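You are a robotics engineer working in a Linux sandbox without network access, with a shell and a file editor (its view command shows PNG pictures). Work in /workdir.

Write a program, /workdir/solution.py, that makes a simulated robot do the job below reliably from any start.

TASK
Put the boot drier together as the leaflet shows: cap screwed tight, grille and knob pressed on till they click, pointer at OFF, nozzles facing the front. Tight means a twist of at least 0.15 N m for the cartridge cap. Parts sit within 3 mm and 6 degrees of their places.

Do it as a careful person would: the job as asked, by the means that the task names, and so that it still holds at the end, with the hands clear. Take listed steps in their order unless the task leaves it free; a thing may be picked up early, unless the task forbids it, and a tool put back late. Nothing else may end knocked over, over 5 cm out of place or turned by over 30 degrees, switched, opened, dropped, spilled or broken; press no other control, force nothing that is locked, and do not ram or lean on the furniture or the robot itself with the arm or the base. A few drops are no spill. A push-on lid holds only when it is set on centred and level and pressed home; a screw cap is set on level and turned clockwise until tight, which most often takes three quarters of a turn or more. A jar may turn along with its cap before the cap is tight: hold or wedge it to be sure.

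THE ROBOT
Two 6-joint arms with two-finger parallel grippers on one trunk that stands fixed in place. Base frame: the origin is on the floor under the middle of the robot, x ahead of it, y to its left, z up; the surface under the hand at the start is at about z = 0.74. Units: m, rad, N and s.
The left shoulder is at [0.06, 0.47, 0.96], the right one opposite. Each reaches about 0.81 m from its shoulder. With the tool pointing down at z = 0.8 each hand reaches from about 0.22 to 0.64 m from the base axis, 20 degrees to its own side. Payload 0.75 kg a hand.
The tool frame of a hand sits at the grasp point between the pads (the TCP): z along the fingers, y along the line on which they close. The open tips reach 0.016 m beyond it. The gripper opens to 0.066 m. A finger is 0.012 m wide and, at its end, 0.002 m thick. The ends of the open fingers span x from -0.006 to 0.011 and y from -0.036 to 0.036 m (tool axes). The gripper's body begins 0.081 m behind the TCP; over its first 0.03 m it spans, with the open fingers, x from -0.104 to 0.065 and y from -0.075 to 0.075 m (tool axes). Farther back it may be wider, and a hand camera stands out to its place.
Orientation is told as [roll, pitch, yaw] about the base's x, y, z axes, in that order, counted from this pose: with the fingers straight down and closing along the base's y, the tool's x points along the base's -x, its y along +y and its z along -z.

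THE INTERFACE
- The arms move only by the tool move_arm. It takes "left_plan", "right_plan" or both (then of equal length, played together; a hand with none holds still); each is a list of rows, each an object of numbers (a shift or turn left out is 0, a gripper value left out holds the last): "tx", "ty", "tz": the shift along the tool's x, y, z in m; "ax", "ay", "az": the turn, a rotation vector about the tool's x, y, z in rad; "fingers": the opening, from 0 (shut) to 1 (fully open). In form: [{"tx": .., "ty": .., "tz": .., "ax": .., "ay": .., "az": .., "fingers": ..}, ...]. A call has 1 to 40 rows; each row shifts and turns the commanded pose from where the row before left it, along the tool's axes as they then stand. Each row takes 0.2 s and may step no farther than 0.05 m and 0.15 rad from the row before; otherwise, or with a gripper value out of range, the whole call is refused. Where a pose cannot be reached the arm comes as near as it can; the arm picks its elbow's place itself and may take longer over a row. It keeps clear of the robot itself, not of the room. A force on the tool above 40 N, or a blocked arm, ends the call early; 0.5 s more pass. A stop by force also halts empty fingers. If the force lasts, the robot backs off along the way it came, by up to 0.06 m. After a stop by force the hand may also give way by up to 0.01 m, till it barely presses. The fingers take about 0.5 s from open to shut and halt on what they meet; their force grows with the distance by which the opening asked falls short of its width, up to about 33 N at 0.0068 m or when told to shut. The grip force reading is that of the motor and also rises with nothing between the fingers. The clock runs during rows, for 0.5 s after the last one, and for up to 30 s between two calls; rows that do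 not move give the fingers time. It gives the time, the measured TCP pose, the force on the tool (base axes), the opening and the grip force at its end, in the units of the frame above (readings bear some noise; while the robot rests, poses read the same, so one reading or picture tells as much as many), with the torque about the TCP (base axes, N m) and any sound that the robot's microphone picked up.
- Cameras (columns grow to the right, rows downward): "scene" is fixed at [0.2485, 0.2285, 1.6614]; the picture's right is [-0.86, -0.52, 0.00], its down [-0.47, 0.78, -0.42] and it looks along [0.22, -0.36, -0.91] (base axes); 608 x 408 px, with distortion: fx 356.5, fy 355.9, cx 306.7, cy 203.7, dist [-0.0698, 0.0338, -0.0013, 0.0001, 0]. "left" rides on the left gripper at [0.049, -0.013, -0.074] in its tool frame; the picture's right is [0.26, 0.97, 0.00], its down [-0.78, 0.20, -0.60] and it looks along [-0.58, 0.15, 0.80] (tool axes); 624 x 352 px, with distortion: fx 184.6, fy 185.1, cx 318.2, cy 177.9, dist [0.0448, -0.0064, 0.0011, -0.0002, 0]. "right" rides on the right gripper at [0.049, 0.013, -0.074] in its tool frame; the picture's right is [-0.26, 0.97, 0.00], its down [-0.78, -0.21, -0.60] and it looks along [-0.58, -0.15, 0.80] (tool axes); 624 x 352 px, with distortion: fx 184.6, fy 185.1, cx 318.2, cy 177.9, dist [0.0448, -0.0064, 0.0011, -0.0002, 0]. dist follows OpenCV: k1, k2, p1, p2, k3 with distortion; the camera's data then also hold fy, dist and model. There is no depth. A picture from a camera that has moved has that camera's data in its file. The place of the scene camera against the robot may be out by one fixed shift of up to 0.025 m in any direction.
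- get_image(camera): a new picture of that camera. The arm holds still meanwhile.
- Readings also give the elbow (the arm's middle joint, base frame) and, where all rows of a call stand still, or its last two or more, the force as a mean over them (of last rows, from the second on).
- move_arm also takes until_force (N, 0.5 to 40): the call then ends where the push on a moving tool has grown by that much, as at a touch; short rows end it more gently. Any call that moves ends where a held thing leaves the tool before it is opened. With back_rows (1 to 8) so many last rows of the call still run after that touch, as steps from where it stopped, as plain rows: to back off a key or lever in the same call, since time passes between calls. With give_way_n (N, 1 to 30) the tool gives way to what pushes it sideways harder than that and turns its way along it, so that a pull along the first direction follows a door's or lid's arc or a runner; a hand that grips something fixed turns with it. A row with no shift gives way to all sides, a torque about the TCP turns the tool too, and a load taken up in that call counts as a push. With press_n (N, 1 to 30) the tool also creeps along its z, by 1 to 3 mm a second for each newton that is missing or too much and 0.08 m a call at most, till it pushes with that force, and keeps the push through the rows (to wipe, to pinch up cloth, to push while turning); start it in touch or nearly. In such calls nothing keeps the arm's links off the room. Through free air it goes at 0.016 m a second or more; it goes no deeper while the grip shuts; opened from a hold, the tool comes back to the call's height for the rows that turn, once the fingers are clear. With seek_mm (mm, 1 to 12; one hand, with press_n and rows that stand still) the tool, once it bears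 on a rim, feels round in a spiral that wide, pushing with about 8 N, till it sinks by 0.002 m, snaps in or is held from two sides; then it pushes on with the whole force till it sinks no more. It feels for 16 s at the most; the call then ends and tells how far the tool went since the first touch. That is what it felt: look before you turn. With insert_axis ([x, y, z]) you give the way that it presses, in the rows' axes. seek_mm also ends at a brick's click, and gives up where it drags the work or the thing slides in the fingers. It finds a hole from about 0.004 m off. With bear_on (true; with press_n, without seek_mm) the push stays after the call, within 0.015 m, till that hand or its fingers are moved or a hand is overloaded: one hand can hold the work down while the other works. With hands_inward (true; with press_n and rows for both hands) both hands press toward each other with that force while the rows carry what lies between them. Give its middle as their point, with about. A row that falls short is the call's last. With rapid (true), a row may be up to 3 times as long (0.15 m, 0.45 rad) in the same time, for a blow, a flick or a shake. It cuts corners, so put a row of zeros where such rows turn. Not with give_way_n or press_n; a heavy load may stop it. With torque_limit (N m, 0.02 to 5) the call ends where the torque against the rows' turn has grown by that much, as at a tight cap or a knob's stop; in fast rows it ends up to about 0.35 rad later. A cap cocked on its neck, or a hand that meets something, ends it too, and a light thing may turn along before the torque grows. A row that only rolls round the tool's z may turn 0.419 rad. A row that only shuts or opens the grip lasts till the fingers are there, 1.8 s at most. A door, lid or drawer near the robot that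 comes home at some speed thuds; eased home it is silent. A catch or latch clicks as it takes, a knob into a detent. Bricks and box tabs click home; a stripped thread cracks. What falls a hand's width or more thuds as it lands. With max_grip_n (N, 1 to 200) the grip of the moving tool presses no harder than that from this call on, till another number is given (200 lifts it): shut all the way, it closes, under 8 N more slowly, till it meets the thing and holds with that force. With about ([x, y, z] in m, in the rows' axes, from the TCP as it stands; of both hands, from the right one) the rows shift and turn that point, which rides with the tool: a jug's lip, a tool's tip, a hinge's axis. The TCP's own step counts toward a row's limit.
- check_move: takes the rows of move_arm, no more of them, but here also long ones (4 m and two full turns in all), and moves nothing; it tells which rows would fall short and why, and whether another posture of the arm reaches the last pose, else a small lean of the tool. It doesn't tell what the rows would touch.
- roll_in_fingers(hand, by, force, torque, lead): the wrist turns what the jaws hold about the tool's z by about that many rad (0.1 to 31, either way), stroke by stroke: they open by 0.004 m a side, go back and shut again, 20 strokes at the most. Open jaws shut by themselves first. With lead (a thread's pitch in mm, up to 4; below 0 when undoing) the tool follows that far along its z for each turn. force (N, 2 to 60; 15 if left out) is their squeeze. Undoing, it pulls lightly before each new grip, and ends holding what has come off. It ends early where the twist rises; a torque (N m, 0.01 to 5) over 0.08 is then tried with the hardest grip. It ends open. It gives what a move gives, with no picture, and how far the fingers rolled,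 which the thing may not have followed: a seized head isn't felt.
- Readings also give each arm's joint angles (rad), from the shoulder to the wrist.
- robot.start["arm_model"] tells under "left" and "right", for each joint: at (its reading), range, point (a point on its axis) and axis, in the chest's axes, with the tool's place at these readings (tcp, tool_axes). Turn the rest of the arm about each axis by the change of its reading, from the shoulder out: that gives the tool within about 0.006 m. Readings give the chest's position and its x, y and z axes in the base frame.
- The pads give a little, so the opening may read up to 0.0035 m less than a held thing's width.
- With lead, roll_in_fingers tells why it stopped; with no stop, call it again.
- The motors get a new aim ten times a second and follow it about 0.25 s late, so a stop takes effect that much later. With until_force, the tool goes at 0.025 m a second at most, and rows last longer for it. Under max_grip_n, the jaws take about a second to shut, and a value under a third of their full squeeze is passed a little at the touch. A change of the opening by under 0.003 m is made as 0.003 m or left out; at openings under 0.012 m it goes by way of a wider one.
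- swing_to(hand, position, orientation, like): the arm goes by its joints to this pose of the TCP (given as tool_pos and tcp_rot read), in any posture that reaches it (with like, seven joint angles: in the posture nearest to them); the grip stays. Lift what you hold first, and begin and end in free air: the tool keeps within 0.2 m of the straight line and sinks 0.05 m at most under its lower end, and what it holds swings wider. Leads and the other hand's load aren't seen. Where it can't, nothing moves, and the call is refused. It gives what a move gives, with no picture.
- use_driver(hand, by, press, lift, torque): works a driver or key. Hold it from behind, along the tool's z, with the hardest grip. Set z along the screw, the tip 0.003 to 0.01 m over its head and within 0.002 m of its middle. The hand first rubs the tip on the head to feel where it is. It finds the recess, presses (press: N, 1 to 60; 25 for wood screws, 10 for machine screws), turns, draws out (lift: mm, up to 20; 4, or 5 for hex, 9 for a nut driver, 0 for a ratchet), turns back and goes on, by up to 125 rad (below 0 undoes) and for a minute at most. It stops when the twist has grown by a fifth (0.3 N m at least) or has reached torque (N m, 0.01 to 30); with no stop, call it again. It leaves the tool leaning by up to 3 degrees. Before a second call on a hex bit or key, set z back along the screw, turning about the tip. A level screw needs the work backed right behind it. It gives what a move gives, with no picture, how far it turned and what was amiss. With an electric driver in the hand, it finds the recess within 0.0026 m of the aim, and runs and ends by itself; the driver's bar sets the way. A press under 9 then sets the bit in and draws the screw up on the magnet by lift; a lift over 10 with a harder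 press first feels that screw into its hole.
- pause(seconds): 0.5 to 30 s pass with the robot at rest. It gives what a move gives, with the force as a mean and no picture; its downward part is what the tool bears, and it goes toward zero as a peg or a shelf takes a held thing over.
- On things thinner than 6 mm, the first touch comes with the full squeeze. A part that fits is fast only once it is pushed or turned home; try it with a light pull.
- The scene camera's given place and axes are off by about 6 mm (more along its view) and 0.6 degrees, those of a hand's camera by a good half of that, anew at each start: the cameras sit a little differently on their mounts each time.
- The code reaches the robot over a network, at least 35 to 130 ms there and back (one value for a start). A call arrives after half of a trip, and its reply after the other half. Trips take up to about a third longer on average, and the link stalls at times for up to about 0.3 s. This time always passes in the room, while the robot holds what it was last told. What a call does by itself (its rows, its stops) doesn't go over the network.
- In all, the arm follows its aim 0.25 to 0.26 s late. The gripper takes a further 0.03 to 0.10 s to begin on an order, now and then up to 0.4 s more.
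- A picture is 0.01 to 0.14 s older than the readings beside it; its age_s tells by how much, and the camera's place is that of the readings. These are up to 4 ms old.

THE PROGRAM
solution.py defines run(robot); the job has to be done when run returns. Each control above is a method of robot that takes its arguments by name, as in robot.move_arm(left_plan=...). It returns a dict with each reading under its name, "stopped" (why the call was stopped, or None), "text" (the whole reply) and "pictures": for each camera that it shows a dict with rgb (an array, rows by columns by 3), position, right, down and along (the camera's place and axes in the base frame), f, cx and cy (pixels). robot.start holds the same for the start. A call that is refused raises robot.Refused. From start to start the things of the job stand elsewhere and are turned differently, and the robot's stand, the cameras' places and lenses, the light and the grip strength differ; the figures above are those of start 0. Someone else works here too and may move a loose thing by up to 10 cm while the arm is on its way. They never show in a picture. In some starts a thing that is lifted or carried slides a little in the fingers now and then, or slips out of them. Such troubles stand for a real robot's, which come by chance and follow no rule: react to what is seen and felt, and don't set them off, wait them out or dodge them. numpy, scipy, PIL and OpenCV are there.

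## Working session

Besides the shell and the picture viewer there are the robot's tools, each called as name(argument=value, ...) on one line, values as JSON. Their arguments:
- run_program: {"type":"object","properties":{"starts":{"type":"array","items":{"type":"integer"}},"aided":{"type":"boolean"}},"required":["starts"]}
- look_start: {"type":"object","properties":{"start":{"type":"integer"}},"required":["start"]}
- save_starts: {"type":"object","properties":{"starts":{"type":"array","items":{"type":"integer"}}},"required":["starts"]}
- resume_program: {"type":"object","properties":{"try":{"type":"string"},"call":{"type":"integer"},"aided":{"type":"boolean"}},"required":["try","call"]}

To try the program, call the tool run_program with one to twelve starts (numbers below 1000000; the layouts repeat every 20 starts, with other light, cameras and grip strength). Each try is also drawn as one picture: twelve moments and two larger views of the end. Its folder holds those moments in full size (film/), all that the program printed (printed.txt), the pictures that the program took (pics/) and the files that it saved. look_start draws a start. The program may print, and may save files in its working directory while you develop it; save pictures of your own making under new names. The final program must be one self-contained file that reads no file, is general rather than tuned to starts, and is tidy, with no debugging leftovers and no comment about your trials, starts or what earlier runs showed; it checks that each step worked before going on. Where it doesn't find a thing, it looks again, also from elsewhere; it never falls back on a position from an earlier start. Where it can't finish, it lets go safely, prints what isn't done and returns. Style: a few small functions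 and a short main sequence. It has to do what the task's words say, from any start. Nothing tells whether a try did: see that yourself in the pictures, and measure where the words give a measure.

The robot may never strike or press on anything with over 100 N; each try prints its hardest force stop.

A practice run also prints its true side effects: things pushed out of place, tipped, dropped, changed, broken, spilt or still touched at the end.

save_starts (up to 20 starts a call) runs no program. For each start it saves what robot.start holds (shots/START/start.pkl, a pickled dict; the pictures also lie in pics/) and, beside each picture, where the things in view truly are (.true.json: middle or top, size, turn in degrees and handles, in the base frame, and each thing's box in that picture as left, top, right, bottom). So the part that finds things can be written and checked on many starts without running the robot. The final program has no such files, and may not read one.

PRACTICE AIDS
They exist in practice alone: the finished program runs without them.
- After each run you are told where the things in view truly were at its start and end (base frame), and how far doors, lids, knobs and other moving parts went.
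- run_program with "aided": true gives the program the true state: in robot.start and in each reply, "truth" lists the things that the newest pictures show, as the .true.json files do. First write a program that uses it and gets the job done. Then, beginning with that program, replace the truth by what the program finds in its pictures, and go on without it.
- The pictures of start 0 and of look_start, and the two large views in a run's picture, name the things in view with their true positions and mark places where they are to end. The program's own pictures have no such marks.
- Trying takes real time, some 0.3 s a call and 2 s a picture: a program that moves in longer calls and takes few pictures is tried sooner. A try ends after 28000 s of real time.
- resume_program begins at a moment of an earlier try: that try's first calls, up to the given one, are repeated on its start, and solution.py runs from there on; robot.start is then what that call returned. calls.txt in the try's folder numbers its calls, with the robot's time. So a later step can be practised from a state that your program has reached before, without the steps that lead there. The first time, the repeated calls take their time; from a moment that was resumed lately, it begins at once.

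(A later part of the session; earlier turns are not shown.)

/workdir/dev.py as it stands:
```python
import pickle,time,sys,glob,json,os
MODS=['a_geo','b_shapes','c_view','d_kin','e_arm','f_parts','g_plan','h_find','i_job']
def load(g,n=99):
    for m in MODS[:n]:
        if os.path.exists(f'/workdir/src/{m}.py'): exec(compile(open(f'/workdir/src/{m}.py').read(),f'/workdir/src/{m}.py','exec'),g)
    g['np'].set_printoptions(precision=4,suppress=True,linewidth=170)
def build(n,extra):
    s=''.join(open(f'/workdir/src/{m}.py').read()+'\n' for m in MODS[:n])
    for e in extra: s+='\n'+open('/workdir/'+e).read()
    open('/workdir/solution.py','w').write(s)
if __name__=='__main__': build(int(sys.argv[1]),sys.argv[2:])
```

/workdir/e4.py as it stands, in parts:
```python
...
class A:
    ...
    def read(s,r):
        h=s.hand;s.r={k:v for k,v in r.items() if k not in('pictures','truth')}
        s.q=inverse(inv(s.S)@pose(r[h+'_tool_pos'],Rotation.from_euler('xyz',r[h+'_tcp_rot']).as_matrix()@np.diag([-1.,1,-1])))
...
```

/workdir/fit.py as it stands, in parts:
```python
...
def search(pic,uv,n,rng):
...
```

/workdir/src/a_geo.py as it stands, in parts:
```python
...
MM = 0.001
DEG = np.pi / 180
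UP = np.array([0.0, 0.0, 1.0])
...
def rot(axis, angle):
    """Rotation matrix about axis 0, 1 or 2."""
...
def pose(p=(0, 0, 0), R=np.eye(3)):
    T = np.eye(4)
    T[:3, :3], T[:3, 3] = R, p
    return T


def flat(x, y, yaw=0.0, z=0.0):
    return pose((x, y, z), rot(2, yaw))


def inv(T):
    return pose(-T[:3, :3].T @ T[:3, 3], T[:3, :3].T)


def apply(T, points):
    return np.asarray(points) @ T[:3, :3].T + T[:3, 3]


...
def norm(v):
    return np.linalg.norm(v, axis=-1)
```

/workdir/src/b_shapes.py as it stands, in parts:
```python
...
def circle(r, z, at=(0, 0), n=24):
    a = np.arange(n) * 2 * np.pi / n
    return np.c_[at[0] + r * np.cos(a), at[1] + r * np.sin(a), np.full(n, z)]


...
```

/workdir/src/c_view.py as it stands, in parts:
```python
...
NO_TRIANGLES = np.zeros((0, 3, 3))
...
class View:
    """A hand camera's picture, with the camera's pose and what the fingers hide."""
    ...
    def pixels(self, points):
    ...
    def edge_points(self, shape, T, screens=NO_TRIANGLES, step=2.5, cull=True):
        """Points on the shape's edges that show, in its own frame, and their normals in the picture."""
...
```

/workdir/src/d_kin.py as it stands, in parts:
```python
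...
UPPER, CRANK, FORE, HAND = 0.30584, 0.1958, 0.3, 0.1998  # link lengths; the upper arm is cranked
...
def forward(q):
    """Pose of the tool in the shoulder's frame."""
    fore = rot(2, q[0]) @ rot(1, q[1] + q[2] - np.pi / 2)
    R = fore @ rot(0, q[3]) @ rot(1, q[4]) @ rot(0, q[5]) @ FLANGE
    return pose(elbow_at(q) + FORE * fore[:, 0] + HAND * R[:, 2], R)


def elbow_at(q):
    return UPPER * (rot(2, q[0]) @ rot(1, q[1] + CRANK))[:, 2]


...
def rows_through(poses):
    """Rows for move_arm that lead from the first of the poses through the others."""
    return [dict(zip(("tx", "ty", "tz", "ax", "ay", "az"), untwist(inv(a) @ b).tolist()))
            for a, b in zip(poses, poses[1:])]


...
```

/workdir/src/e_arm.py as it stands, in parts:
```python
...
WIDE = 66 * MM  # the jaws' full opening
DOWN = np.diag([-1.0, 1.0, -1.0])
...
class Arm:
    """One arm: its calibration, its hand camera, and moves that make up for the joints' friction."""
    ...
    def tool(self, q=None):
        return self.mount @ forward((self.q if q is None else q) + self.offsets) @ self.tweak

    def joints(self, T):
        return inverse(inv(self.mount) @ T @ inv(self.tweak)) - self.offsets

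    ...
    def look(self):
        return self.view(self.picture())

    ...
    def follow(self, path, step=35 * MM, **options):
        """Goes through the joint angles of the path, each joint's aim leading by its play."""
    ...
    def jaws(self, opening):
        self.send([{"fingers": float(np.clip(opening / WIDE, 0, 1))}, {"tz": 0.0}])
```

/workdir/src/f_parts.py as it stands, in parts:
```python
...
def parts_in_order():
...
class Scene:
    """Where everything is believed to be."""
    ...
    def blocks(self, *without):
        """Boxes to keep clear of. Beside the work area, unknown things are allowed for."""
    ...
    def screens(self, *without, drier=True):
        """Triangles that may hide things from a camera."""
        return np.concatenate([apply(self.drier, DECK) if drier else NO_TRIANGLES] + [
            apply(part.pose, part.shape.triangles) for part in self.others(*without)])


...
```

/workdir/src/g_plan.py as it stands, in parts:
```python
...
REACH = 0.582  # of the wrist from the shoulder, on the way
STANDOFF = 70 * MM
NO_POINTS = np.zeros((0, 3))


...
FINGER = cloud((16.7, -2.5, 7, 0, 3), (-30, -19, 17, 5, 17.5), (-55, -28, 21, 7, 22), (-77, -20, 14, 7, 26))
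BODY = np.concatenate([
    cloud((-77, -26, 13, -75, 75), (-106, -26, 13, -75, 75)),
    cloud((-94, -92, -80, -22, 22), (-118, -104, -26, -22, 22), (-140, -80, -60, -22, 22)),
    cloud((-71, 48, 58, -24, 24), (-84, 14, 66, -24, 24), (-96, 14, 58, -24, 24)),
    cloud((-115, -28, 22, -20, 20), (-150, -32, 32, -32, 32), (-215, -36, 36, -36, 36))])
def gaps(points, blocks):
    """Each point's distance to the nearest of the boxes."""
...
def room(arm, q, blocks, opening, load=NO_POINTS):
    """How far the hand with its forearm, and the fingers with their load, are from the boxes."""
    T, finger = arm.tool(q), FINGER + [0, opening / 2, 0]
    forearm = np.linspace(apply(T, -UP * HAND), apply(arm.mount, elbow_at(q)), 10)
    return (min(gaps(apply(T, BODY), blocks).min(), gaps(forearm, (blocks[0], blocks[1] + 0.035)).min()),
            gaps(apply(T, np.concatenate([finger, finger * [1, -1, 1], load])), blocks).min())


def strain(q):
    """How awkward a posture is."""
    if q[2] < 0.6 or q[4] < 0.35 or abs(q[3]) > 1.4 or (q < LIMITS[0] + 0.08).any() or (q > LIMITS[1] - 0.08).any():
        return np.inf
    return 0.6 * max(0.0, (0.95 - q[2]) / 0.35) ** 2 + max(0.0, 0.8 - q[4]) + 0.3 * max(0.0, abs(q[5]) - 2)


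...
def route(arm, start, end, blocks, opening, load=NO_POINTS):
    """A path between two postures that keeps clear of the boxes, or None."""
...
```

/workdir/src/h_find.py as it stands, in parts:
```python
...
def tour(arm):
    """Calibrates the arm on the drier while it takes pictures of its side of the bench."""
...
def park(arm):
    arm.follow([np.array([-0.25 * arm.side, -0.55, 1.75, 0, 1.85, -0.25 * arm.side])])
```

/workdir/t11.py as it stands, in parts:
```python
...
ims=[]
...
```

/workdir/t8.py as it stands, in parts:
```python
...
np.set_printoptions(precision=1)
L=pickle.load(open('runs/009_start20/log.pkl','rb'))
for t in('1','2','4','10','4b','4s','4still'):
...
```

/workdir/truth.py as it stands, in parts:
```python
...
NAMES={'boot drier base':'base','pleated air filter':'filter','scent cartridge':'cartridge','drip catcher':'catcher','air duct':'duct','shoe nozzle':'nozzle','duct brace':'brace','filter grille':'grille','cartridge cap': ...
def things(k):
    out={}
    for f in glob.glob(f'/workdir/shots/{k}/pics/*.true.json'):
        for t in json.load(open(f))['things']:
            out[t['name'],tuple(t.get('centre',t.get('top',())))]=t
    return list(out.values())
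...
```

```bash
cd /workdir && cat > e10.py <<'EOF'
import pickle,re
def run(robot):
    arm=Arm(robot,'left');res=[]
    park(arm)
    here=arm.shoulder@forward(arm.aim)
    def probe(y,z,yaw,lean,roll,vert=None):
        R=rot(2,yaw*DEG)@rot(0,roll*DEG)@rot(1,-lean*DEG)@DOWN
        mid=rot(2,(yaw/2-25)*DEG)@DOWN
        if vert is None:pts=[(0.29-0.004*k,y,z) for k in range(36)]
        else:pts=[(vert,y,0.90-0.004*k) for k in range(36)]
        P=[here,pose((0.33,y,1.0),mid),pose((0.33,y,1.0),R),pose((0.33,y,pts[0][2]),R)]+[pose(p,R) for p in pts]
        try:t=robot.check_move(left_plan=rows_through(P))['text']
        except robot.Refused as e:t='refused '+str(e)
        m=re.search(r'fall short: row (\d+).*?\(row \d+: (.*?);.*?short by ([\d.]+)',t)
        res.append((y,z,yaw,lean,roll,vert,(pts[max(int(m[1])-4,0)],int(m[1]),m[2],m[3]) if m else t[-100:]))
    for yaw in range(-225,121,15):probe(0.15,0.76,yaw,0,0)
    for z in (0.78,0.8,0.82,0.84,0.86):
        for yaw in (0,-90,-180):probe(0.15,z,yaw,0,0)
    for yaw in (0,-45,-90,-180):
        for lean in (-30,-15,15,30):probe(0.15,0.76,yaw,lean,0)
        for roll in (-20,-10,10,20):probe(0.15,0.76,yaw,0,roll)
    for x in (0.15,0.18,0.2,0.22):
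        for yaw in (0,-90,-180):probe(0.15,0,yaw,0,0,x)
    for f in (0.0,0.5):
        arm.jaws(f*WIDE)
        for yaw in (0,-45,-90):probe(0.15,0.76,yaw,0,0)
    pickle.dump(res,open('probe.pkl','wb'))
EOF
python3 dev.py 8 e10.py
```

```text
(no output)
```

run_program(starts=[32])

```text
start 32: the program ran to its end; ended at 11 s after 92 calls; force stops 0; side effects: none; picture: runs/014_start32/film.png
truly, at the start (base frame, m): boot drier base middle [0.365, 0.065, 0.775], turned -90.0 degrees; pleated air filter middle [0.213, 0.252, 0.75], turned -95.0 degrees; scent cartridge middle [0.226, 0.184, 0.765], turned 123.0 degrees; drip catcher middle [0.319, -0.168, 0.749], turned -99.0 degrees; air duct middle [0.488, 0.191, 0.819], turned 68.0 degrees; shoe nozzle middle [0.485, 0.285, 0.774], turned -122.0 degrees; air duct middle [0.501, -0.229, 0.819], turned -115.0 degrees; shoe nozzle middle [0.435, -0.133, 0.774], turned -61.0 degrees; duct brace middle [0.218, 0.03, 0.747], turned -88.0 degrees; filter grille middle [0.324, 0.322, 0.747], turned -168.0 degrees; cartridge cap middle [0.375, 0.248, 0.753], turned -76.0 degrees; timer knob middle [0.226, -0.154, 0.75], turned -156.0 degrees; suede brush middle [0.318, -0.315, 0.749], turned -90.0 degrees; spare laces middle [0.395, -0.315, 0.748], turned -90.0 degrees; red polish tin middle [0.235, -0.315, 0.748], turned -90.0 degrees; leaflet middle [0.64, 0.019, 0.88], turned -90.0 degrees
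truly, at the end (base frame, m): boot drier base middle [0.365, 0.065, 0.775], turned -90.0 degrees; pleated air filter middle [0.213, 0.252, 0.75], turned -95.0 degrees; scent cartridge middle [0.226, 0.184, 0.765], turned 123.0 degrees; drip catcher middle [0.319, -0.168, 0.749], turned -99.0 degrees; air duct middle [0.488, 0.191, 0.819], turned 68.0 degrees; shoe nozzle middle [0.485, 0.285, 0.774], turned -122.0 degrees; air duct middle [0.501, -0.229, 0.819], turned -115.0 degrees; shoe nozzle middle [0.435, -0.133, 0.774], turned -61.0 degrees; duct brace middle [0.218, 0.03, 0.747], turned -88.0 degrees; filter grille middle [0.324, 0.322, 0.747], turned -168.0 degrees; cartridge cap middle [0.375, 0.248, 0.753], turned -76.0 degrees; timer knob middle [0.226, -0.154, 0.75], turned -156.0 degrees; tongue of the washed left trainer middle [0.362, 0.552, 0.828], turned to -0.0 degrees (shut 0.0, open 50.0); suede brush middle [0.318, -0.315, 0.749], turned -90.0 degrees; spare laces middle [0.395, -0.315, 0.748], turned -90.0 degrees; red polish tin middle [0.235, -0.315, 0.748], turned -90.0 degrees
truly, parts that move: tongue of the washed left trainer turns from 0 (shut) to 50 (open) degrees: -0 at the start, -0 to -0 on the way, -0 at the end
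```

```bash
cd /workdir && python3 -c "
import pickle
for r in pickle.load(open('runs/014_start32/probe.pkl','rb')):
    a=r[6];print(r[:6],(round(a[0][0],3),round(a[0][2],3),a[1],a[2][-12:],a[3]) if isinstance(a,tuple) else a)
"; cat truth.py; cat t10.py
```

```text
(0.15, 0.76, -225, 0, 0, None) (0.23, 0.76, 19, "robot's body", '0.005')
(0.15, 0.76, -210, 0, 0, None) (0.222, 0.76, 21, "robot's body", '0.007')
(0.15, 0.76, -195, 0, 0, None) (0.21, 0.76, 24, "robot's body", '0.007')
(0.15, 0.76, -180, 0, 0, None) (0.198, 0.76, 27, "robot's body", '0.004')
(0.15, 0.76, -165, 0, 0, None) (0.21, 0.76, 24, "robot's body", '0.007')
(0.15, 0.76, -150, 0, 0, None) (0.222, 0.76, 21, "robot's body", '0.006')
(0.15, 0.76, -135, 0, 0, None) (0.23, 0.76, 19, "robot's body", '0.005')
(0.15, 0.76, -120, 0, 0, None) (0.234, 0.76, 18, "robot's body", '0.006')
(0.15, 0.76, -105, 0, 0, None) (0.234, 0.76, 18, "robot's body", '0.006')
(0.15, 0.76, -90, 0, 0, None) (0.23, 0.76, 19, "robot's body", '0.006')
(0.15, 0.76, -75, 0, 0, None) (0.234, 0.76, 18, "robot's body", '0.006')
(0.15, 0.76, -60, 0, 0, None) (0.234, 0.76, 18, "robot's body", '0.007')
(0.15, 0.76, -45, 0, 0, None) (0.23, 0.76, 19, "robot's body", '0.006')
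(0.15, 0.76, -30, 0, 0, None) (0.226, 0.76, 20, "robot's body", '0.003')
(0.15, 0.76, -15, 0, 0, None) (0.226, 0.76, 20, "robot's body", '0.003')
(0.15, 0.76, 0, 0, 0, None) (0.218, 0.76, 22, "robot's body", '0.004')
(0.15, 0.76, 15, 0, 0, None) (0.21, 0.76, 24, "robot's body", '0.007')
(0.15, 0.76, 30, 0, 0, None) (0.226, 0.76, 20, "robot's body", '0.003')
(0.15, 0.76, 45, 0, 0, None) (0.23, 0.76, 19, "robot's body", '0.006')
(0.15, 0.76, 60, 0, 0, None) (0.234, 0.76, 18, "robot's body", '0.007')
(0.15, 0.76, 75, 0, 0, None) (0.234, 0.76, 18, "robot's body", '0.005')
(0.15, 0.76, 90, 0, 0, None) (0.23, 0.76, 19, "robot's body", '0.005')
(0.15, 0.76, 105, 0, 0, None) (0.234, 0.76, 18, "robot's body", '0.005')
(0.15, 0.76, 120, 0, 0, None) (0.258, 0.76, 12, 'he shoulder)', '0.006')
(0.15, 0.78, 0, 0, 0, None) (0.198, 0.78, 27, "robot's body", '0.004')
(0.15, 0.78, -90, 0, 0, None) (0.23, 0.78, 19, "robot's body", '0.004')
(0.15, 0.78, -180, 0, 0, None) (0.198, 0.78, 27, "robot's body", '0.003')
(0.15, 0.8, 0, 0, 0, None) (0.186, 0.8, 30, "robot's body", '0.007')
(0.15, 0.8, -90, 0, 0, None) (0.226, 0.8, 20, "robot's body", '0.004')
(0.15, 0.8, -180, 0, 0, None) (0.19, 0.8, 29, "robot's body", '0.004')
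(0.15, 0.82, 0, 0, 0, None) (0.182, 0.82, 31, "robot's body", '0.007')
(0.15, 0.82, -90, 0, 0, None) (0.214, 0.82, 23, "robot's body", '0.006')
(0.15, 0.82, -180, 0, 0, None) (0.182, 0.82, 31, "robot's body", '0.005')
(0.15, 0.84, 0, 0, 0, None) (0.178, 0.84, 32, "robot's body", '0.007')
(0.15, 0.84, -90, 0, 0, None) (0.206, 0.84, 25, "robot's body", '0.006')
(0.15, 0.84, -180, 0, 0, None) (0.174, 0.84, 33, "robot's body", '0.005')
(0.15, 0.86, 0, 0, 0, None) every row is in reach
(0.15, 0.86, -90, 0, 0, None) every row is in reach
(0.15, 0.86, -180, 0, 0, None) every row is in reach
(0.15, 0.76, 0, -30, 0, None) (0.182, 0.76, 31, "robot's body", '0.004')
(0.15, 0.76, 0, -15, 0, None) (0.186, 0.76, 30, "robot's body", '0.004')
(0.15, 0.76, 0, 15, 0, None) (0.254, 0.76, 13, "robot's body", '0.005')
(0.15, 0.76, 0, 30, 0, None) (0.266, 0.76, 10, "robot's body", '0.007')
(0.15, 0.76, 0, 0, -20, None) (0.226, 0.76, 20, "robot's body", '0.004')
(0.15, 0.76, 0, 0, -10, None) (0.206, 0.76, 25, "robot's body", '0.003')
(0.15, 0.76, 0, 0, 10, None) (0.226, 0.76, 20, "robot's body", '0.005')
(0.15, 0.76, 0, 0, 20, None) (0.23, 0.76, 19, "robot's body", '0.005')
(0.15, 0.76, -45, -30, 0, None) (0.21, 0.76, 24, "robot's body", '0.006')
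(0.15, 0.76, -45, -15, 0, None) (0.222, 0.76, 21, "robot's body", '0.004')
(0.15, 0.76, -45, 15, 0, None) (0.246, 0.76, 15, "robot's body", '0.005')
(0.15, 0.76, -45, 30, 0, None) (0.29, 0.76, 3, 'this posture', '0.018')
(0.15, 0.76, -45, 0, -20, None) (0.218, 0.76, 22, "robot's body", '0.005')
(0.15, 0.76, -45, 0, -10, None) (0.226, 0.76, 20, "robot's body", '0.004')
(0.15, 0.76, -45, 0, 10, None) (0.242, 0.76, 16, "robot's body", '0.006')
(0.15, 0.76, -45, 0, 20, None) (0.254, 0.76, 13, "robot's body", '0.006')
(0.15, 0.76, -90, -30, 0, None) (0.246, 0.76, 15, "robot's body", '0.005')
(0.15, 0.76, -90, -15, 0, None) (0.246, 0.76, 15, "robot's body", '0.004')
(0.15, 0.76, -90, 15, 0, None) (0.246, 0.76, 15, "robot's body", '0.003')
(0.15, 0.76, -90, 30, 0, None) (0.246, 0.76, 15, "robot's body", '0.005')
(0.15, 0.76, -90, 0, -20, None) (0.214, 0.76, 23, "robot's body", '0.004')
(0.15, 0.76, -90, 0, -10, None) (0.218, 0.76, 22, "robot's body", '0.006')
(0.15, 0.76, -90, 0, 10, None) (0.258, 0.76, 12, "robot's body", '0.005')
(0.15, 0.76, -90, 0, 20, None) (0.274, 0.76, 8, "robot's body", '0.006')
(0.15, 0.76, -180, -30, 0, None) (0.29, 0.76, 3, "robot's body", '0.028')
(0.15, 0.76, -180, -15, 0, None) (0.29, 0.76, 4, "robot's body", '0.014')
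(0.15, 0.76, -180, 15, 0, None) (0.182, 0.76, 31, "robot's body", '0.007')
(0.15, 0.76, -180, 30, 0, None) (0.178, 0.76, 32, "robot's body", '0.004')
(0.15, 0.76, -180, 0, -20, None) (0.198, 0.76, 27, "robot's body", '0.004')
(0.15, 0.76, -180, 0, -10, None) (0.198, 0.76, 27, "robot's body", '0.004')
(0.15, 0.76, -180, 0, 10, None) (0.198, 0.76, 27, "robot's body", '0.004')
(0.15, 0.76, -180, 0, 20, None) (0.198, 0.76, 27, "robot's body", '0.004')
(0.15, 0, 0, 0, 0, 0.15) (0.15, 0.844, 18, "robot's body", '0.004')
(0.15, 0, -90, 0, 0, 0.15) (0.15, 0.844, 18, "robot's body", '0.004')
(0.15, 0, -180, 0, 0, 0.15) (0.15, 0.844, 18, "robot's body", '0.004')
(0.15, 0, 0, 0, 0, 0.18) (0.18, 0.844, 18, "robot's body", '0.003')
(0.15, 0, -90, 0, 0, 0.18) (0.18, 0.844, 18, "robot's body", '0.004')
(0.15, 0, -180, 0, 0, 0.18) (0.18, 0.832, 21, "robot's body", '0.005')
(0.15, 0, 0, 0, 0, 0.2) (0.2, 0.78, 34, "robot's body", '0.006')
(0.15, 0, -90, 0, 0, 0.2) (0.2, 0.844, 18, "robot's body", '0.003')
(0.15, 0, -180, 0, 0, 0.2) (0.2, 0.78, 34, "robot's body", '0.003')
(0.15, 0, 0, 0, 0, 0.22) every row is in reach
(0.15, 0, -90, 0, 0, 0.22) (0.22, 0.816, 25, "robot's body", '0.005')
(0.15, 0, -180, 0, 0, 0.22) every row is in reach
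(0.15, 0.76, 0, 0, 0, None) (0.218, 0.76, 22, "robot's body", '0.004')
(0.15, 0.76, -45, 0, 0, None) (0.214, 0.76, 23, "robot's body", '0.005')
(0.15, 0.76, -90, 0, 0, None) (0.198, 0.76, 27, "robot's body", '0.004')
(0.15, 0.76, 0, 0, 0, None) (0.218, 0.76, 22, "robot's body", '0.004')
(0.15, 0.76, -45, 0, 0, None) (0.218, 0.76, 22, "robot's body", '0.006')
(0.15, 0.76, -90, 0, 0, None) (0.214, 0.76, 23, "robot's body", '0.005')
import json,glob,numpy as np,pickle
NAMES={'boot drier base':'base','pleated air filter':'filter','scent cartridge':'cartridge','drip catcher':'catcher','air duct':'duct','shoe nozzle':'nozzle','duct brace':'brace','filter grille':'grille','cartridge cap':'cap','timer knob':'knob','leaflet':'leaflet'}
def things(k):
    out={}
    for f in glob.glob(f'/workdir/shots/{k}/pics/*.true.json'):
        for t in json.load(open(f))['things']:
            out[t['name'],tuple(t.get('centre',t.get('top',())))]=t
    return list(out.values())
if __name__=='__main__':
    R={}
    for k in range(20):
        T=things(k);b=[t for t in T if t['name']=='boot drier base'][0];a=np.radians(b['yaw']);c,s=np.cos(a),np.sin(a)
        print(k,len([t for t in T if t['name'] in NAMES]),end='; ')
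        for t in T:
            d=np.subtract(t['centre'],b['centre']);R.setdefault(t['name'],[]).append([c*d[0]+s*d[1],-s*d[0]+c*d[1],t['centre'][2]-0.74,*t.get('size',[0,0,0]),-d[1],t['centre'][1]])
    print()
    for n,v in R.items():v=np.array(v);print('%-36s'%n[:36],len(v),'X',v[:,0].min().round(3),v[:,0].max().round(3),'Y',v[:,1].min().round(3),v[:,1].max().round(3),'z',v[:,2].max().round(3),v[0,3:6],'-dy',v[:,6].min().round(3),v[:,6].max().round(3))
from t9 import *
k,i=int(sys.argv[1]),int(sys.argv[2])
arms,sc=setup(k)
for p in sc.parts[:i]:p.pose=p.place
p=sc.parts[i];rate=Rater(sc.blocks(p));W=placings(arms,p,p.place,rate)
names=['table','l1','l2','r1','wall','drier','neck','shaft','leaflet']+[o.name for o in sc.others(p)]
for c,a,g,T in W:
    if g.aside:continue
    P=p.pose@g.pose;qs=[a.joints(x) for x in(P,backed(P))];out=''
    for q in qs:
        ce,r=spheres(a,q,g.open);G=np.array([gaps(ce,r,(rate.blocks[0][j:j+1],rate.blocks[1][j:j+1])) for j in range(len(names))]);j,m=np.unravel_index(G.argmin(),G.shape)
        out+=' | strain %.1f %s sph %d gap %.0f'%(strain(q),names[j],m,G.min()*1000)
    if strain(qs[0])<9:print('%.1f'%c,a.hand,g.angle,round(g.lean/DEG),out)
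```

```bash
cd /workdir && cat t9.py | head -60; cat > t12.py <<'EOF'
from dev import *; load(globals(),7)
D=pickle.load(open('runs/014_start32/probe.pkl','rb'))
op=[WIDE]*(len(D)-6)+[0]*3+[WIDE/2]*3
def dist(p,R,o,x0,z0):
    f=FINGER+[0,o/2,0];P=apply(pose(p,R),np.concatenate([f,f*[1,-1,1],BODY]))
    d=np.c_[P[:,0]-x0,P[:,2]-z0];return (norm(np.maximum(d,0))+np.minimum(d.max(1),0)).min()
obs=[]
for r,o in zip(D,op):
    y,z,yaw,lean,roll,vert,a=r
    if not isinstance(a,tuple) or 'body' not in a[2] or a[1]<=4:continue
    R=rot(2,yaw*DEG)@rot(0,roll*DEG)@rot(1,-lean*DEG)@DOWN;p=np.array(a[0]);p[0 if vert is None else 2]+=float(a[3])
    obs.append((p,R,o,r[1:6]))
f=lambda x:[dist(p,R,o,x[0],x[1])-x[2] for p,R,o,_ in obs]
x=least_squares(f,[0.157,0.811,0.02],loss='soft_l1',f_scale=0.002,x_scale=0.01,diff_step=1e-3).x;print(x)
for e,o in zip(f(x),obs):
    if abs(e)>0.0025:print(o[3],o[2],round(e*1000,1))
import truth
for k in range(20):
    T=[t for t in truth.things(k) if t['name'] in truth.NAMES and t['centre'][0]<0.25]
    print(k,[(truth.NAMES[t['name']],round(t['centre'][0]*1000),round(t['yaw'])) for t in T])
EOF
python3 t12.py
```

```text
from dev import *
load(globals(),7)
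import truth
class FR:
    def __init__(s,k):s.start=pickle.load(open(f'shots/{k}/start.pkl','rb'))
Arm.locate_eye=lambda s,p:None
KEY={'filter':'pleated air filter','grille':'filter grille','cartridge':'scent cartridge','cap':'cartridge cap','drip catcher':'drip catcher','knob':'timer knob','air duct':'air duct','brace':'duct brace','shoe nozzle':'shoe nozzle'}
def setup(k):
    r=FR(k);arms=[Arm(r,h) for h in('left','right')];T=truth.things(k);b=[t for t in T if t['name']=='boot drier base'][0]
    B=flat(*b['centre'][:2],b['yaw']*DEG)
    for a in arms:a.mount=inv(B)@a.mount
    P=lambda t,y=0:inv(B)@flat(*t['centre'][:2],(t['yaw']+y)*DEG)
    sc=Scene();sc.surveyed=True;lf=[t for t in T if t['name']=='leaflet']
    used=[]
    for p in sc.parts:
        c=sorted([t for t in T if t['name']==KEY[p.name] and t not in used],key=lambda t:-t['centre'][1])
        if c:p.pose=P(c[0],17 if p.name=='knob' else 0);used.append(c[0])
    sc.leaflet=P(lf[0])@flat(0,-0.0825) if lf else flat(0,max([0.14]+[p.pose[1,3]+0.045 for p in sc.others() if abs(p.pose[0,3])<0.22]))
    return arms,sc

def show(c): return '%s%+3d%s%s %3.1f'%(c.arm.hand[0],round(c.grip.lean/DEG),'*' if c.grip.aside else ' ','x' if c.grip.angle%180==90 else ' ',c.cost) if c.arm else 'NONE      '
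if __name__=='__main__':
  for k in map(int,sys.argv[1:]) if sys.argv[1:] else range(20):
    arms,sc=setup(k);s='%2d '%k;t=time.time();more=''
    for p in sc.parts:
        if p.pose is None:s+='   ---    | ';p.pose=p.place;continue
        p.found=p.pose[:3,3];pl=Planner(arms,sc,p);c=pl.direct(p.pose,p.place);s+=show(c)+'| '
        if c.cost>2.5:
            t1=time.time();c2=pl.stopover(p.pose,p.place,c.cost);more+='\n       %s via %s %s %.1fs'%(p.name,show(c2),c2.arm and c2.goal[:2,3],time.time()-t1)
        p.pose=p.place
    print(s,'%.1f'%(time.time()-t),more,flush=True)
[ 0.1861  0.8399 -0.0091]
(0.76, -180, 0, 0, None) 0.066 -3.0
(0.76, -75, 0, 0, None) 0.066 3.4
(0.76, -60, 0, 0, None) 0.066 5.9
(0.76, 60, 0, 0, None) 0.066 5.9
(0.78, 0, 0, 0, None) 0.066 4.2
(0.78, -90, 0, 0, None) 0.066 3.5
(0.76, 0, -30, 0, None) 0.066 -5.4
(0.76, 0, 15, 0, None) 0.066 -3.5
(0.76, 0, 30, 0, None) 0.066 -3.2
(0.76, 0, 0, -20, None) 0.066 -6.2
(0.76, 0, 0, -10, None) 0.066 -5.0
(0.76, 0, 0, 10, None) 0.066 -4.0
(0.76, 0, 0, 20, None) 0.066 -4.0
(0.76, -45, -30, 0, None) 0.066 3.3
(0.76, -45, -15, 0, None) 0.066 5.8
(0.76, -45, 15, 0, None) 0.066 -3.4
(0.76, -45, 0, -20, None) 0.066 6.2
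(0.76, -45, 0, -10, None) 0.066 4.0
(0.76, -180, 30, 0, None) 0.066 -5.5
(0.76, -180, 0, -20, None) 0.066 -3.0
(0.76, -180, 0, -10, None) 0.066 -3.0
(0.76, -180, 0, 10, None) 0.066 -3.0
(0.76, -180, 0, 20, None) 0.066 -3.0
(0, 0, 0, 0, 0.2) 0.066 3.3
0 []
1 [('filter', 234, 92), ('brace', 237, -87), ('knob', 219, -174)]
2 [('brace', 235, -93), ('knob', 203, 74)]
3 []
4 []
5 [('cartridge', 229, 17)]
6 [('filter', 214, -77), ('brace', 215, -95)]
7 []
8 [('filter', 209, -101), ('brace', 206, -91), ('knob', 203, -133)]
9 []
10 [('filter', 226, -71), ('brace', 217, -86), ('knob', 225, -120)]
11 []
12 [('filter', 213, -95), ('cartridge', 226, 123), ('brace', 218, -88), ('knob', 226, -156)]
13 []
14 [('filter', 226, -78), ('brace', 234, -82), ('knob', 238, -144)]
15 []
16 [('filter', 220, -73), ('brace', 212, -90), ('knob', 234, -163)]
17 []
18 []
19 []
```

```bash
cd /workdir && cat sheet.py t11.py; cat > t13.py <<'EOF'
from dev import *; load(globals(),7)
from sheet import sheet
SH={p.name:p.shape for p in parts_in_order()}
def crop(v,shape,T,z=None,draw=True,size=420,sc=NO_TRIANGLES,gamma=0.8):
    uv=v.pixels(apply(T,np.r_[shape.a,shape.b]));lo,hi=uv.min(0).clip(0,v.size),uv.max(0).clip(0,v.size);c=(lo+hi)/2;h=max((hi-lo).max()/2+8,16);z=size/(2*h)
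    M=np.array([[z,0,size/2-z*c[0]],[0,z,size/2-z*c[1]]]);im=cv2.warpAffine((255*(v.rgb/255)**gamma).astype(np.uint8),M,(size,size),flags=cv2.INTER_CUBIC)
    if draw:
        p,n=v.edge_points(shape,T,sc,step=2)
        for q in (v.pixels(apply(T,p))-c)*z+size/2:cv2.circle(im,tuple(np.rint(q).astype(int).tolist()),1,(255,0,255),-1)
    return im
def grid(ims,n,path):
    while len(ims)%n:ims.append(ims[0]*0)
    cv2.imwrite(path,np.vstack([np.hstack(ims[k:k+n]) for k in range(0,len(ims),n)])[...,::-1])
if __name__=='__main__':
    L=pickle.load(open(sys.argv[1]+'/log.pkl','rb'));ims=[[],[]]
    for e in [e for e in L if e['name']==sys.argv[2]][:int(sys.argv[3])]:
        if len(sys.argv)>4 and e['tag'] not in sys.argv[4:]:continue
        v=View(e['pic'],e['cam'],e['fingers'])
        for d in(0,1):ims[d].append(crop(v,SH[e['name']],e['T'],draw=d,size=330))
    grid(ims[0]+ims[1],len(ims[0]),'v/a.png')
EOF
python3 t13.py runs/011_start32 knob 9 far near held after
```

```text
import cv2,numpy as np,pickle,sys
def sheet(ims,cols,path,scale=1.0,labels=None):
    out=[]
    for i,im in enumerate(ims):
        im=np.ascontiguousarray(im)
        if scale!=1: im=cv2.resize(im,None,fx=scale,fy=scale,interpolation=cv2.INTER_CUBIC if scale>1 else cv2.INTER_AREA)
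        if labels is not None: cv2.putText(im,str(labels[i]),(5,18),0,0.6,(0,255,255),2)
        out.append(im)
    H=max(o.shape[0] for o in out);W=max(o.shape[1] for o in out)
    out=[cv2.copyMakeBorder(o,0,H-o.shape[0],0,W-o.shape[1],0) for o in out]
    while len(out)%cols: out.append(np.zeros_like(out[0]))
    cv2.imwrite(path,np.vstack([np.hstack(out[j:j+cols]) for j in range(0,len(out),cols)]))
def gam(rgb,g=0.6): return (255*(rgb[...,::-1]/255.)**g).astype(np.uint8)
from dev import *
load(globals(),8)
from sheet import *
V,A=pickle.load(open(sys.argv[1]+'/survey.pkl','rb'))
ims=[]
for h,p,C,F in V:
    v=View(p,C,F);im=gam(p['rgb'],0.8).copy();f=Fit(v,BASE,np.eye(4),LOOSE,reaches=(5,3,2,2));P,n=v.edge_points(BASE,np.eye(4))
    for u in v.pixels(P):cv2.circle(im,tuple(np.rint(u).astype(int).tolist()),0,(0,0,255))
    cv2.putText(im,'%s %.2f %d'%(h,f.score,f.count),(5,340),0,0.6,(0,255,255),2);ims.append(im)
sheet(ims,4,'v/a.png',0.78)
```

View /workdir/v/a.png

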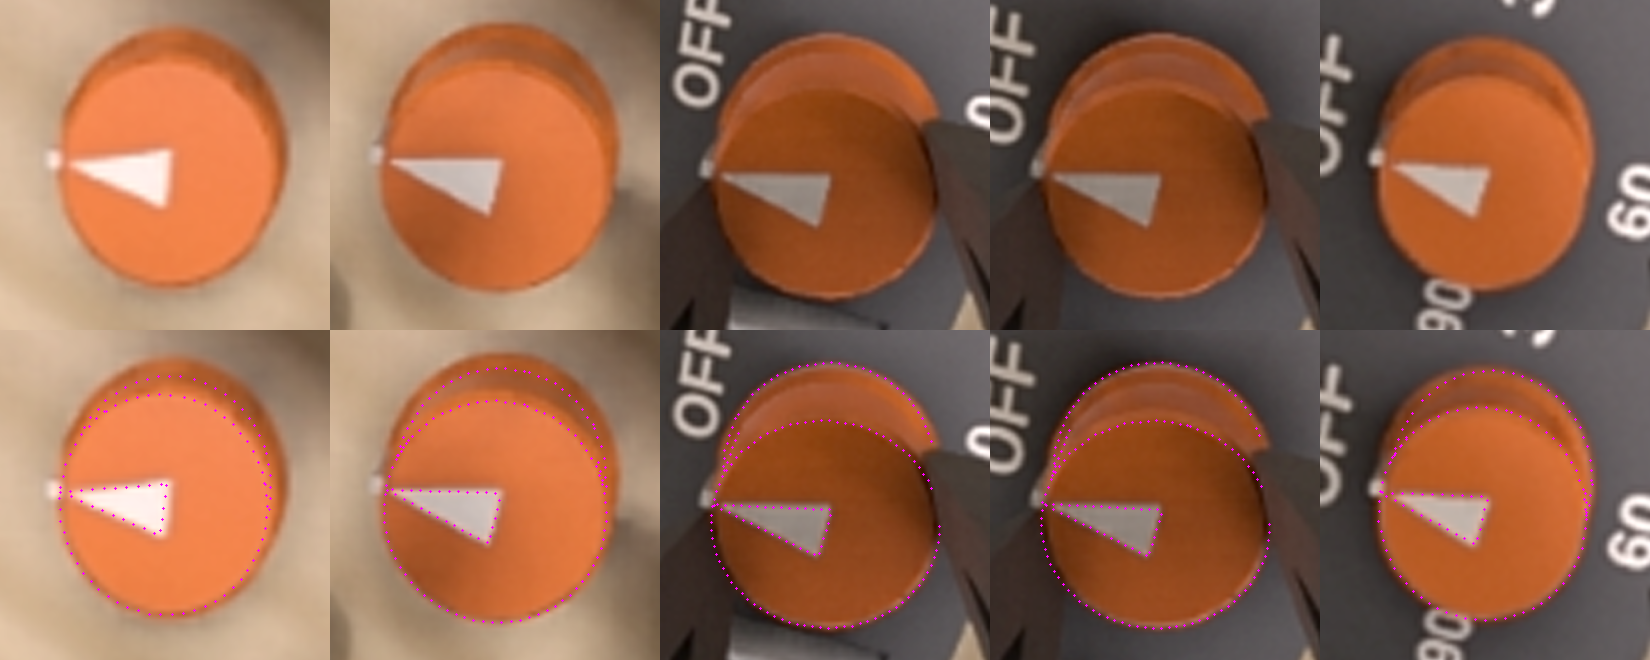

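```bash
cd /workdir && python3 -c "
import truth
seen=set()
for k in range(3):
  for t in truth.things(k):
    if t['name'] in truth.NAMES and (t['name'],tuple(t['size'])) not in seen:seen.add((t['name'],tuple(t['size'])));print({k:v for k,v in t.items() if k not in('box',)})
"
python3 - <<'EOF'
import re
s=open('/workdir/src/g_plan.py').read()
s=s.replace('''    T, finger = arm.tool(q), FINGER + [0, opening / 2, 0]
    forearm = np.linspace(apply(T, -UP * HAND), apply(arm.mount, elbow_at(q)), 10)
    return (min(gaps(apply(T, BODY), blocks).min(), gaps(forearm, (blocks[0], blocks[1] + 0.035)).min()),
            gaps(apply(T, np.concatenate([finger, finger * [1, -1, 1], load])), blocks).min())
''','''    T, finger = arm.tool(q), FINGER + [0, opening / 2, 0]
    fingers = np.concatenate([finger, finger * [1, -1, 1]])
    forearm = np.linspace(apply(T, -UP * HAND), apply(arm.mount, elbow_at(q)), 10)
    stand = (apply(arm.shoulder @ forward(q), np.concatenate([fingers, BODY]))[:, ::2] - STAND).max(1).min()
    return (min(gaps(apply(T, BODY), blocks).min(), gaps(forearm, (blocks[0], blocks[1] + 0.035)).min()),
            min(gaps(apply(T, np.concatenate([fingers, load])), blocks).min(), stand))
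''')
s=s.replace('''STANDOFF = 70 * MM
''','''STANDOFF = 70 * MM
STAND = np.array([0.187, 0.842])  # x and z within which the robot keeps its hands off its own stand
''')
open('/workdir/src/g_plan.py','w').write(s)
EOF
cat > e11.py <<'EOF'
import pickle
KEY={'filter':'pleated air filter','grille':'filter grille','cartridge':'scent cartridge','cap':'cartridge cap','drip catcher':'drip catcher','knob':'timer knob','air duct':'air duct','brace':'duct brace','shoe nozzle':'shoe nozzle'}
class Spy:
    def __init__(s,r):s.r=r;s.start=r.start;s.Refused=r.Refused;t=r.start.get('truth');s.truth=list(t.get('things',[]) if isinstance(t,dict) else t or [])
    def __getattr__(s,n):
        def f(**kw):
            r=getattr(s.r,n)(**kw)
            if n=='get_image':
                t=r.get('truth') or [];s.truth+=t.get('things',[]) if isinstance(t,dict) else t
            return r
        return f
REST=lambda arm:np.array([-0.25*arm.side,-0.55,1.75,0,1.85,-0.25*arm.side])
def run(robot):
    robot=Spy(robot);arms=[Arm(robot,h) for h in('left','right')];V=[];scene=Scene();LOG=[]
    for a in arms:park(a)
    for a in arms:vs=tour(a);park(a);V+=[(a.hand,v.picture,v.camera,v.fingers) for v in vs]
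    pickle.dump((V,robot.truth),open('survey.pkl','wb'))
    T=list({(t['name'],tuple(t['centre'])):t for t in robot.truth if 'centre' in t}.values());b=[t for t in T if t['name']=='boot drier base'][0];B=flat(*b['centre'][:2],b['yaw']*DEG);used=[]
    P=lambda t:inv(B)@flat(*t['centre'][:2],t['yaw']*DEG)
    for p in scene.parts:
        c=sorted([t for t in T if t['name']==KEY[p.name] and t not in used],key=lambda t:-t['centre'][1])[0];used.append(c);p.pose=P(c)@flat(0,0.0033*(p.name=='shoe nozzle'))
    lf=[t for t in T if t['name']=='leaflet'];scene.leaflet=P(lf[0])@flat(0,-0.0825);scene.surveyed=True
    for arm in arms:
        for i,p in enumerate(scene.parts):
            if (p.pose[0,3]<0)!=(arm.hand=='left'):continue
            c=p.pose[:3,3]+UP*p.size[2]*0.6;n=0
            for yaw in (0,60,120,180,-120,-60):
                for lean,d in ((25,0.05),(10,0.05),(0,0.07),(25,0.1),(0,0.12),(-15,0.12)):
                    R=rot(2,(90+yaw)*DEG)@rot(1,-lean*DEG)@DOWN;Tt=pose(c-R[:,2]*(d+p.size[2]*0.4)+R[:,0]*0.01,R);q=arm.joints(Tt)
                    if strain(q)==np.inf:continue
                    bl=scene.blocks()
                    if min(room(arm,q,bl,WIDE))<0.015:continue
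                    path=route(arm,arm.q,q,bl,WIDE)
                    if not path:continue
                    arm.follow(path);v=arm.look();LOG.append(dict(i=i,name=p.name,pic=v.picture,cam=v.camera,fingers=v.fingers,T=p.pose,sc=scene.screens(p)));break
        arm.follow(route(arm,arm.q,REST(arm),scene.blocks(),WIDE))
    pickle.dump((LOG,robot.truth),open('close.pkl','wb'))
EOF
python3 dev.py 8 e11.py
```

```text
{'name': 'boot drier base', 'centre': [0.446, -0.02, 0.775], 'size': [0.27, 0.16, 0.071], 'yaw': -89.0, 'tilt': 0, 'foot_top_z': [0.74, 0.811]}
{'name': 'pleated air filter', 'centre': [0.321, 0.188, 0.75], 'size': [0.056, 0.042, 0.02], 'yaw': -82.0, 'tilt': 0, 'foot_top_z': [0.74, 0.76]}
{'name': 'scent cartridge', 'centre': [0.594, 0.187, 0.765], 'size': [0.025, 0.025, 0.05], 'yaw': -43.0, 'tilt': 0, 'foot_top_z': [0.74, 0.79]}
{'name': 'drip catcher', 'centre': [0.43, -0.224, 0.749], 'size': [0.1, 0.05, 0.018], 'yaw': -165.0, 'tilt': 0, 'foot_top_z': [0.74, 0.758]}
{'name': 'air duct', 'centre': [0.399, 0.251, 0.819], 'size': [0.05, 0.036, 0.159], 'yaw': -130.0, 'tilt': 0, 'foot_top_z': [0.74, 0.899]}
{'name': 'shoe nozzle', 'centre': [0.507, 0.172, 0.774], 'size': [0.05, 0.041, 0.069], 'yaw': -148.0, 'tilt': 0, 'foot_top_z': [0.74, 0.809]}
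{'name': 'duct brace', 'centre': [0.587, -0.104, 0.747], 'size': [0.214, 0.04, 0.014], 'yaw': -94.0, 'tilt': 0, 'foot_top_z': [0.74, 0.754]}
{'name': 'filter grille', 'centre': [0.418, 0.17, 0.747], 'size': [0.065, 0.051, 0.015], 'yaw': -90.0, 'tilt': 0, 'foot_top_z': [0.74, 0.755]}
{'name': 'cartridge cap', 'centre': [0.577, 0.133, 0.753], 'size': [0.042, 0.042, 0.027], 'yaw': -90.0, 'tilt': 0, 'foot_top_z': [0.74, 0.767]}
{'name': 'timer knob', 'centre': [0.338, -0.263, 0.75], 'size': [0.032, 0.03, 0.02], 'yaw': -142.0, 'tilt': 0, 'foot_top_z': [0.74, 0.76]}
{'name': 'leaflet', 'centre': [0.59, 0.089, 0.88], 'size': [0.42, 0.165, 0.279], 'yaw': -85.0, 'tilt': 0, 'foot_top_z': [0.74, 1.019]}
```

run_program(starts=[23,30], aided=true)

```text
start 23: the program ran to its end; ended at 322 s after 157 calls; force stops 0; side effects: none; picture: runs/015_start23/film.png
truly, at the start (base frame, m): boot drier base middle [0.428, 0.002, 0.775], turned -90.0 degrees; pleated air filter middle [0.259, 0.228, 0.75], turned -76.0 degrees; scent cartridge middle [0.258, 0.311, 0.765], turned 112.0 degrees; drip catcher middle [0.367, -0.223, 0.749], turned -84.0 degrees; air duct middle [0.561, 0.059, 0.819], turned 94.0 degrees; shoe nozzle middle [0.513, 0.197, 0.774], turned -104.0 degrees; air duct middle [0.553, -0.045, 0.819], turned 15.0 degrees; shoe nozzle middle [0.448, -0.201, 0.774], turned 70.0 degrees; duct brace middle [0.293, 0.028, 0.747], turned -96.0 degrees; filter grille middle [0.357, 0.196, 0.747], turned -103.0 degrees; cartridge cap middle [0.393, 0.279, 0.753], turned -100.0 degrees; timer knob middle [0.267, -0.201, 0.75], turned -153.0 degrees; red polish tin middle [0.285, -0.365, 0.748], turned -90.0 degrees; suede brush middle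 [0.368, -0.365, 0.749], turned -90.0 degrees; spare laces middle [0.445, -0.365, 0.748], turned -90.0 degrees; white lace strap middle [0.335, 0.387, 0.757], turned -90.0 degrees
truly, at the end (base frame, m): boot drier base middle [0.428, 0.002, 0.775], turned -90.0 degrees; pleated air filter middle [0.259, 0.228, 0.75], turned -76.0 degrees; scent cartridge middle [0.258, 0.311, 0.765], turned 112.0 degrees; drip catcher middle [0.367, -0.223, 0.749], turned -84.0 degrees; air duct middle [0.561, 0.059, 0.819], turned 94.0 degrees; shoe nozzle middle [0.513, 0.197, 0.774], turned -104.0 degrees; air duct middle [0.553, -0.045, 0.819], turned 15.0 degrees; shoe nozzle middle [0.448, -0.201, 0.774], turned 70.0 degrees; duct brace middle [0.293, 0.028, 0.747], turned -96.0 degrees; filter grille middle [0.357, 0.196, 0.747], turned -103.0 degrees; cartridge cap middle [0.465, 0.244, 0.753], turned -100.0 degrees; timer knob middle [0.267, -0.201, 0.75], turned -153.0 degrees; tongue of the washed left trainer middle [0.412, 0.502, 0.828], turned to -0.0 degrees (shut 0.0, open 50.0); green lace strap middle [0.295, 0.387, 0.757], turned -90.0 degrees; red polish tin middle [0.285, -0.365, 0.748], turned -90.0 degrees; white lace strap middle [0.335, 0.387, 0.757], turned -90.0 degrees
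truly, parts that move: tongue of the washed left trainer turns from 0 (shut) to 50 (open) degrees: -0 at the start, -0 to -0 on the way, -0 at the end; brown box left front ear turns from 90 (shut) to 0 (open) degrees: -0 at the start, -0 to -0 on the way, -0 at the end; brown box left back ear turns from 90 (shut) to 0 (open) degrees: 0 at the start, 0 to 0 on the way, 0 at the end; brown box left lid wing turns from 90 (shut) to 0 (open) degrees: 0 at the start, 0 to 0 on the way, 0 at the end; brown box left side turns from 90 (shut) to 0 (open) degrees: 0 at the start, 0 to 0 on the way, 0 at the end

start 30: the program ran to its end; ended at 343 s after 157 calls; force stops 0; side effects: none; picture: runs/015_start30/film.png
truly, at the start (base frame, m): boot drier base middle [0.373, 0.078, 0.775], turned -89.0 degrees; pleated air filter middle [0.226, 0.265, 0.75], turned -71.0 degrees; scent cartridge middle [0.503, 0.054, 0.765], turned 82.0 degrees; drip catcher middle [0.305, -0.164, 0.749], turned 88.0 degrees; air duct middle [0.503, 0.183, 0.819], turned 150.0 degrees; shoe nozzle middle [0.464, 0.263, 0.774], turned 71.0 degrees; air duct middle [0.502, -0.124, 0.819], turned 132.0 degrees; shoe nozzle middle [0.411, -0.105, 0.774], turned -79.0 degrees; duct brace middle [0.217, 0.059, 0.747], turned -86.0 degrees; filter grille middle [0.325, 0.282, 0.747], turned 96.0 degrees; cartridge cap middle [0.397, 0.335, 0.753], turned -95.0 degrees; timer knob middle [0.225, -0.104, 0.75], turned -120.0 degrees; suede brush middle [0.318, -0.315, 0.749], turned -90.0 degrees; spare laces middle [0.395, -0.315, 0.748], turned -90.0 degrees; leaflet middle [0.634, 0.077, 0.88], turned -91.0 degrees; red polish tin middle [0.235, -0.315, 0.748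], turned -90.0 degrees
truly, at the end (base frame, m): boot drier base middle [0.373, 0.078, 0.775], turned -89.0 degrees; pleated air filter middle [0.226, 0.265, 0.75], turned -71.0 degrees; scent cartridge middle [0.503, 0.054, 0.765], turned 82.0 degrees; drip catcher middle [0.305, -0.164, 0.749], turned 88.0 degrees; air duct middle [0.503, 0.183, 0.819], turned 150.0 degrees; shoe nozzle middle [0.464, 0.263, 0.774], turned 71.0 degrees; air duct middle [0.502, -0.124, 0.819], turned 132.0 degrees; shoe nozzle middle [0.411, -0.105, 0.774], turned -79.0 degrees; duct brace middle [0.217, 0.059, 0.747], turned -86.0 degrees; filter grille middle [0.325, 0.282, 0.747], turned 96.0 degrees; cartridge cap middle [0.397, 0.335, 0.753], turned -95.0 degrees; timer knob middle [0.225, -0.104, 0.75], turned -120.0 degrees; tongue of the washed left trainer middle [0.362, 0.552, 0.828], turned to -0.0 degrees (shut 0.0, open 50.0); green lace strap middle [0.245, 0.437, 0.757], turned -90.0 degrees; white lace strap middle [0.285, 0.437, 0.757], turned -90.0 degrees; red lace strap middle [0.325, 0.437, 0.757], turned -90.0 degrees
truly, parts that move: tongue of the washed left trainer turns from 0 (shut) to 50 (open) degrees: -0 at the start, -0 to -0 on the way, -0 at the end; brown box left front ear turns from 90 (shut) to 0 (open) degrees: -0 at the start, -0 to -0 on the way, -0 at the end; brown box wall top turns from 90 (shut) to 0 (open) degrees: -0 at the start, -0 to -0 on the way, -0 at the end; brown box left side turns from 90 (shut) to 0 (open) degrees: 0 at the start, 0 to 0 on the way, 0 at the end; brown box left lid wing turns from 90 (shut) to 0 (open) degrees: 0 at the start, 0 to 0 on the way, 0 at the end
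```

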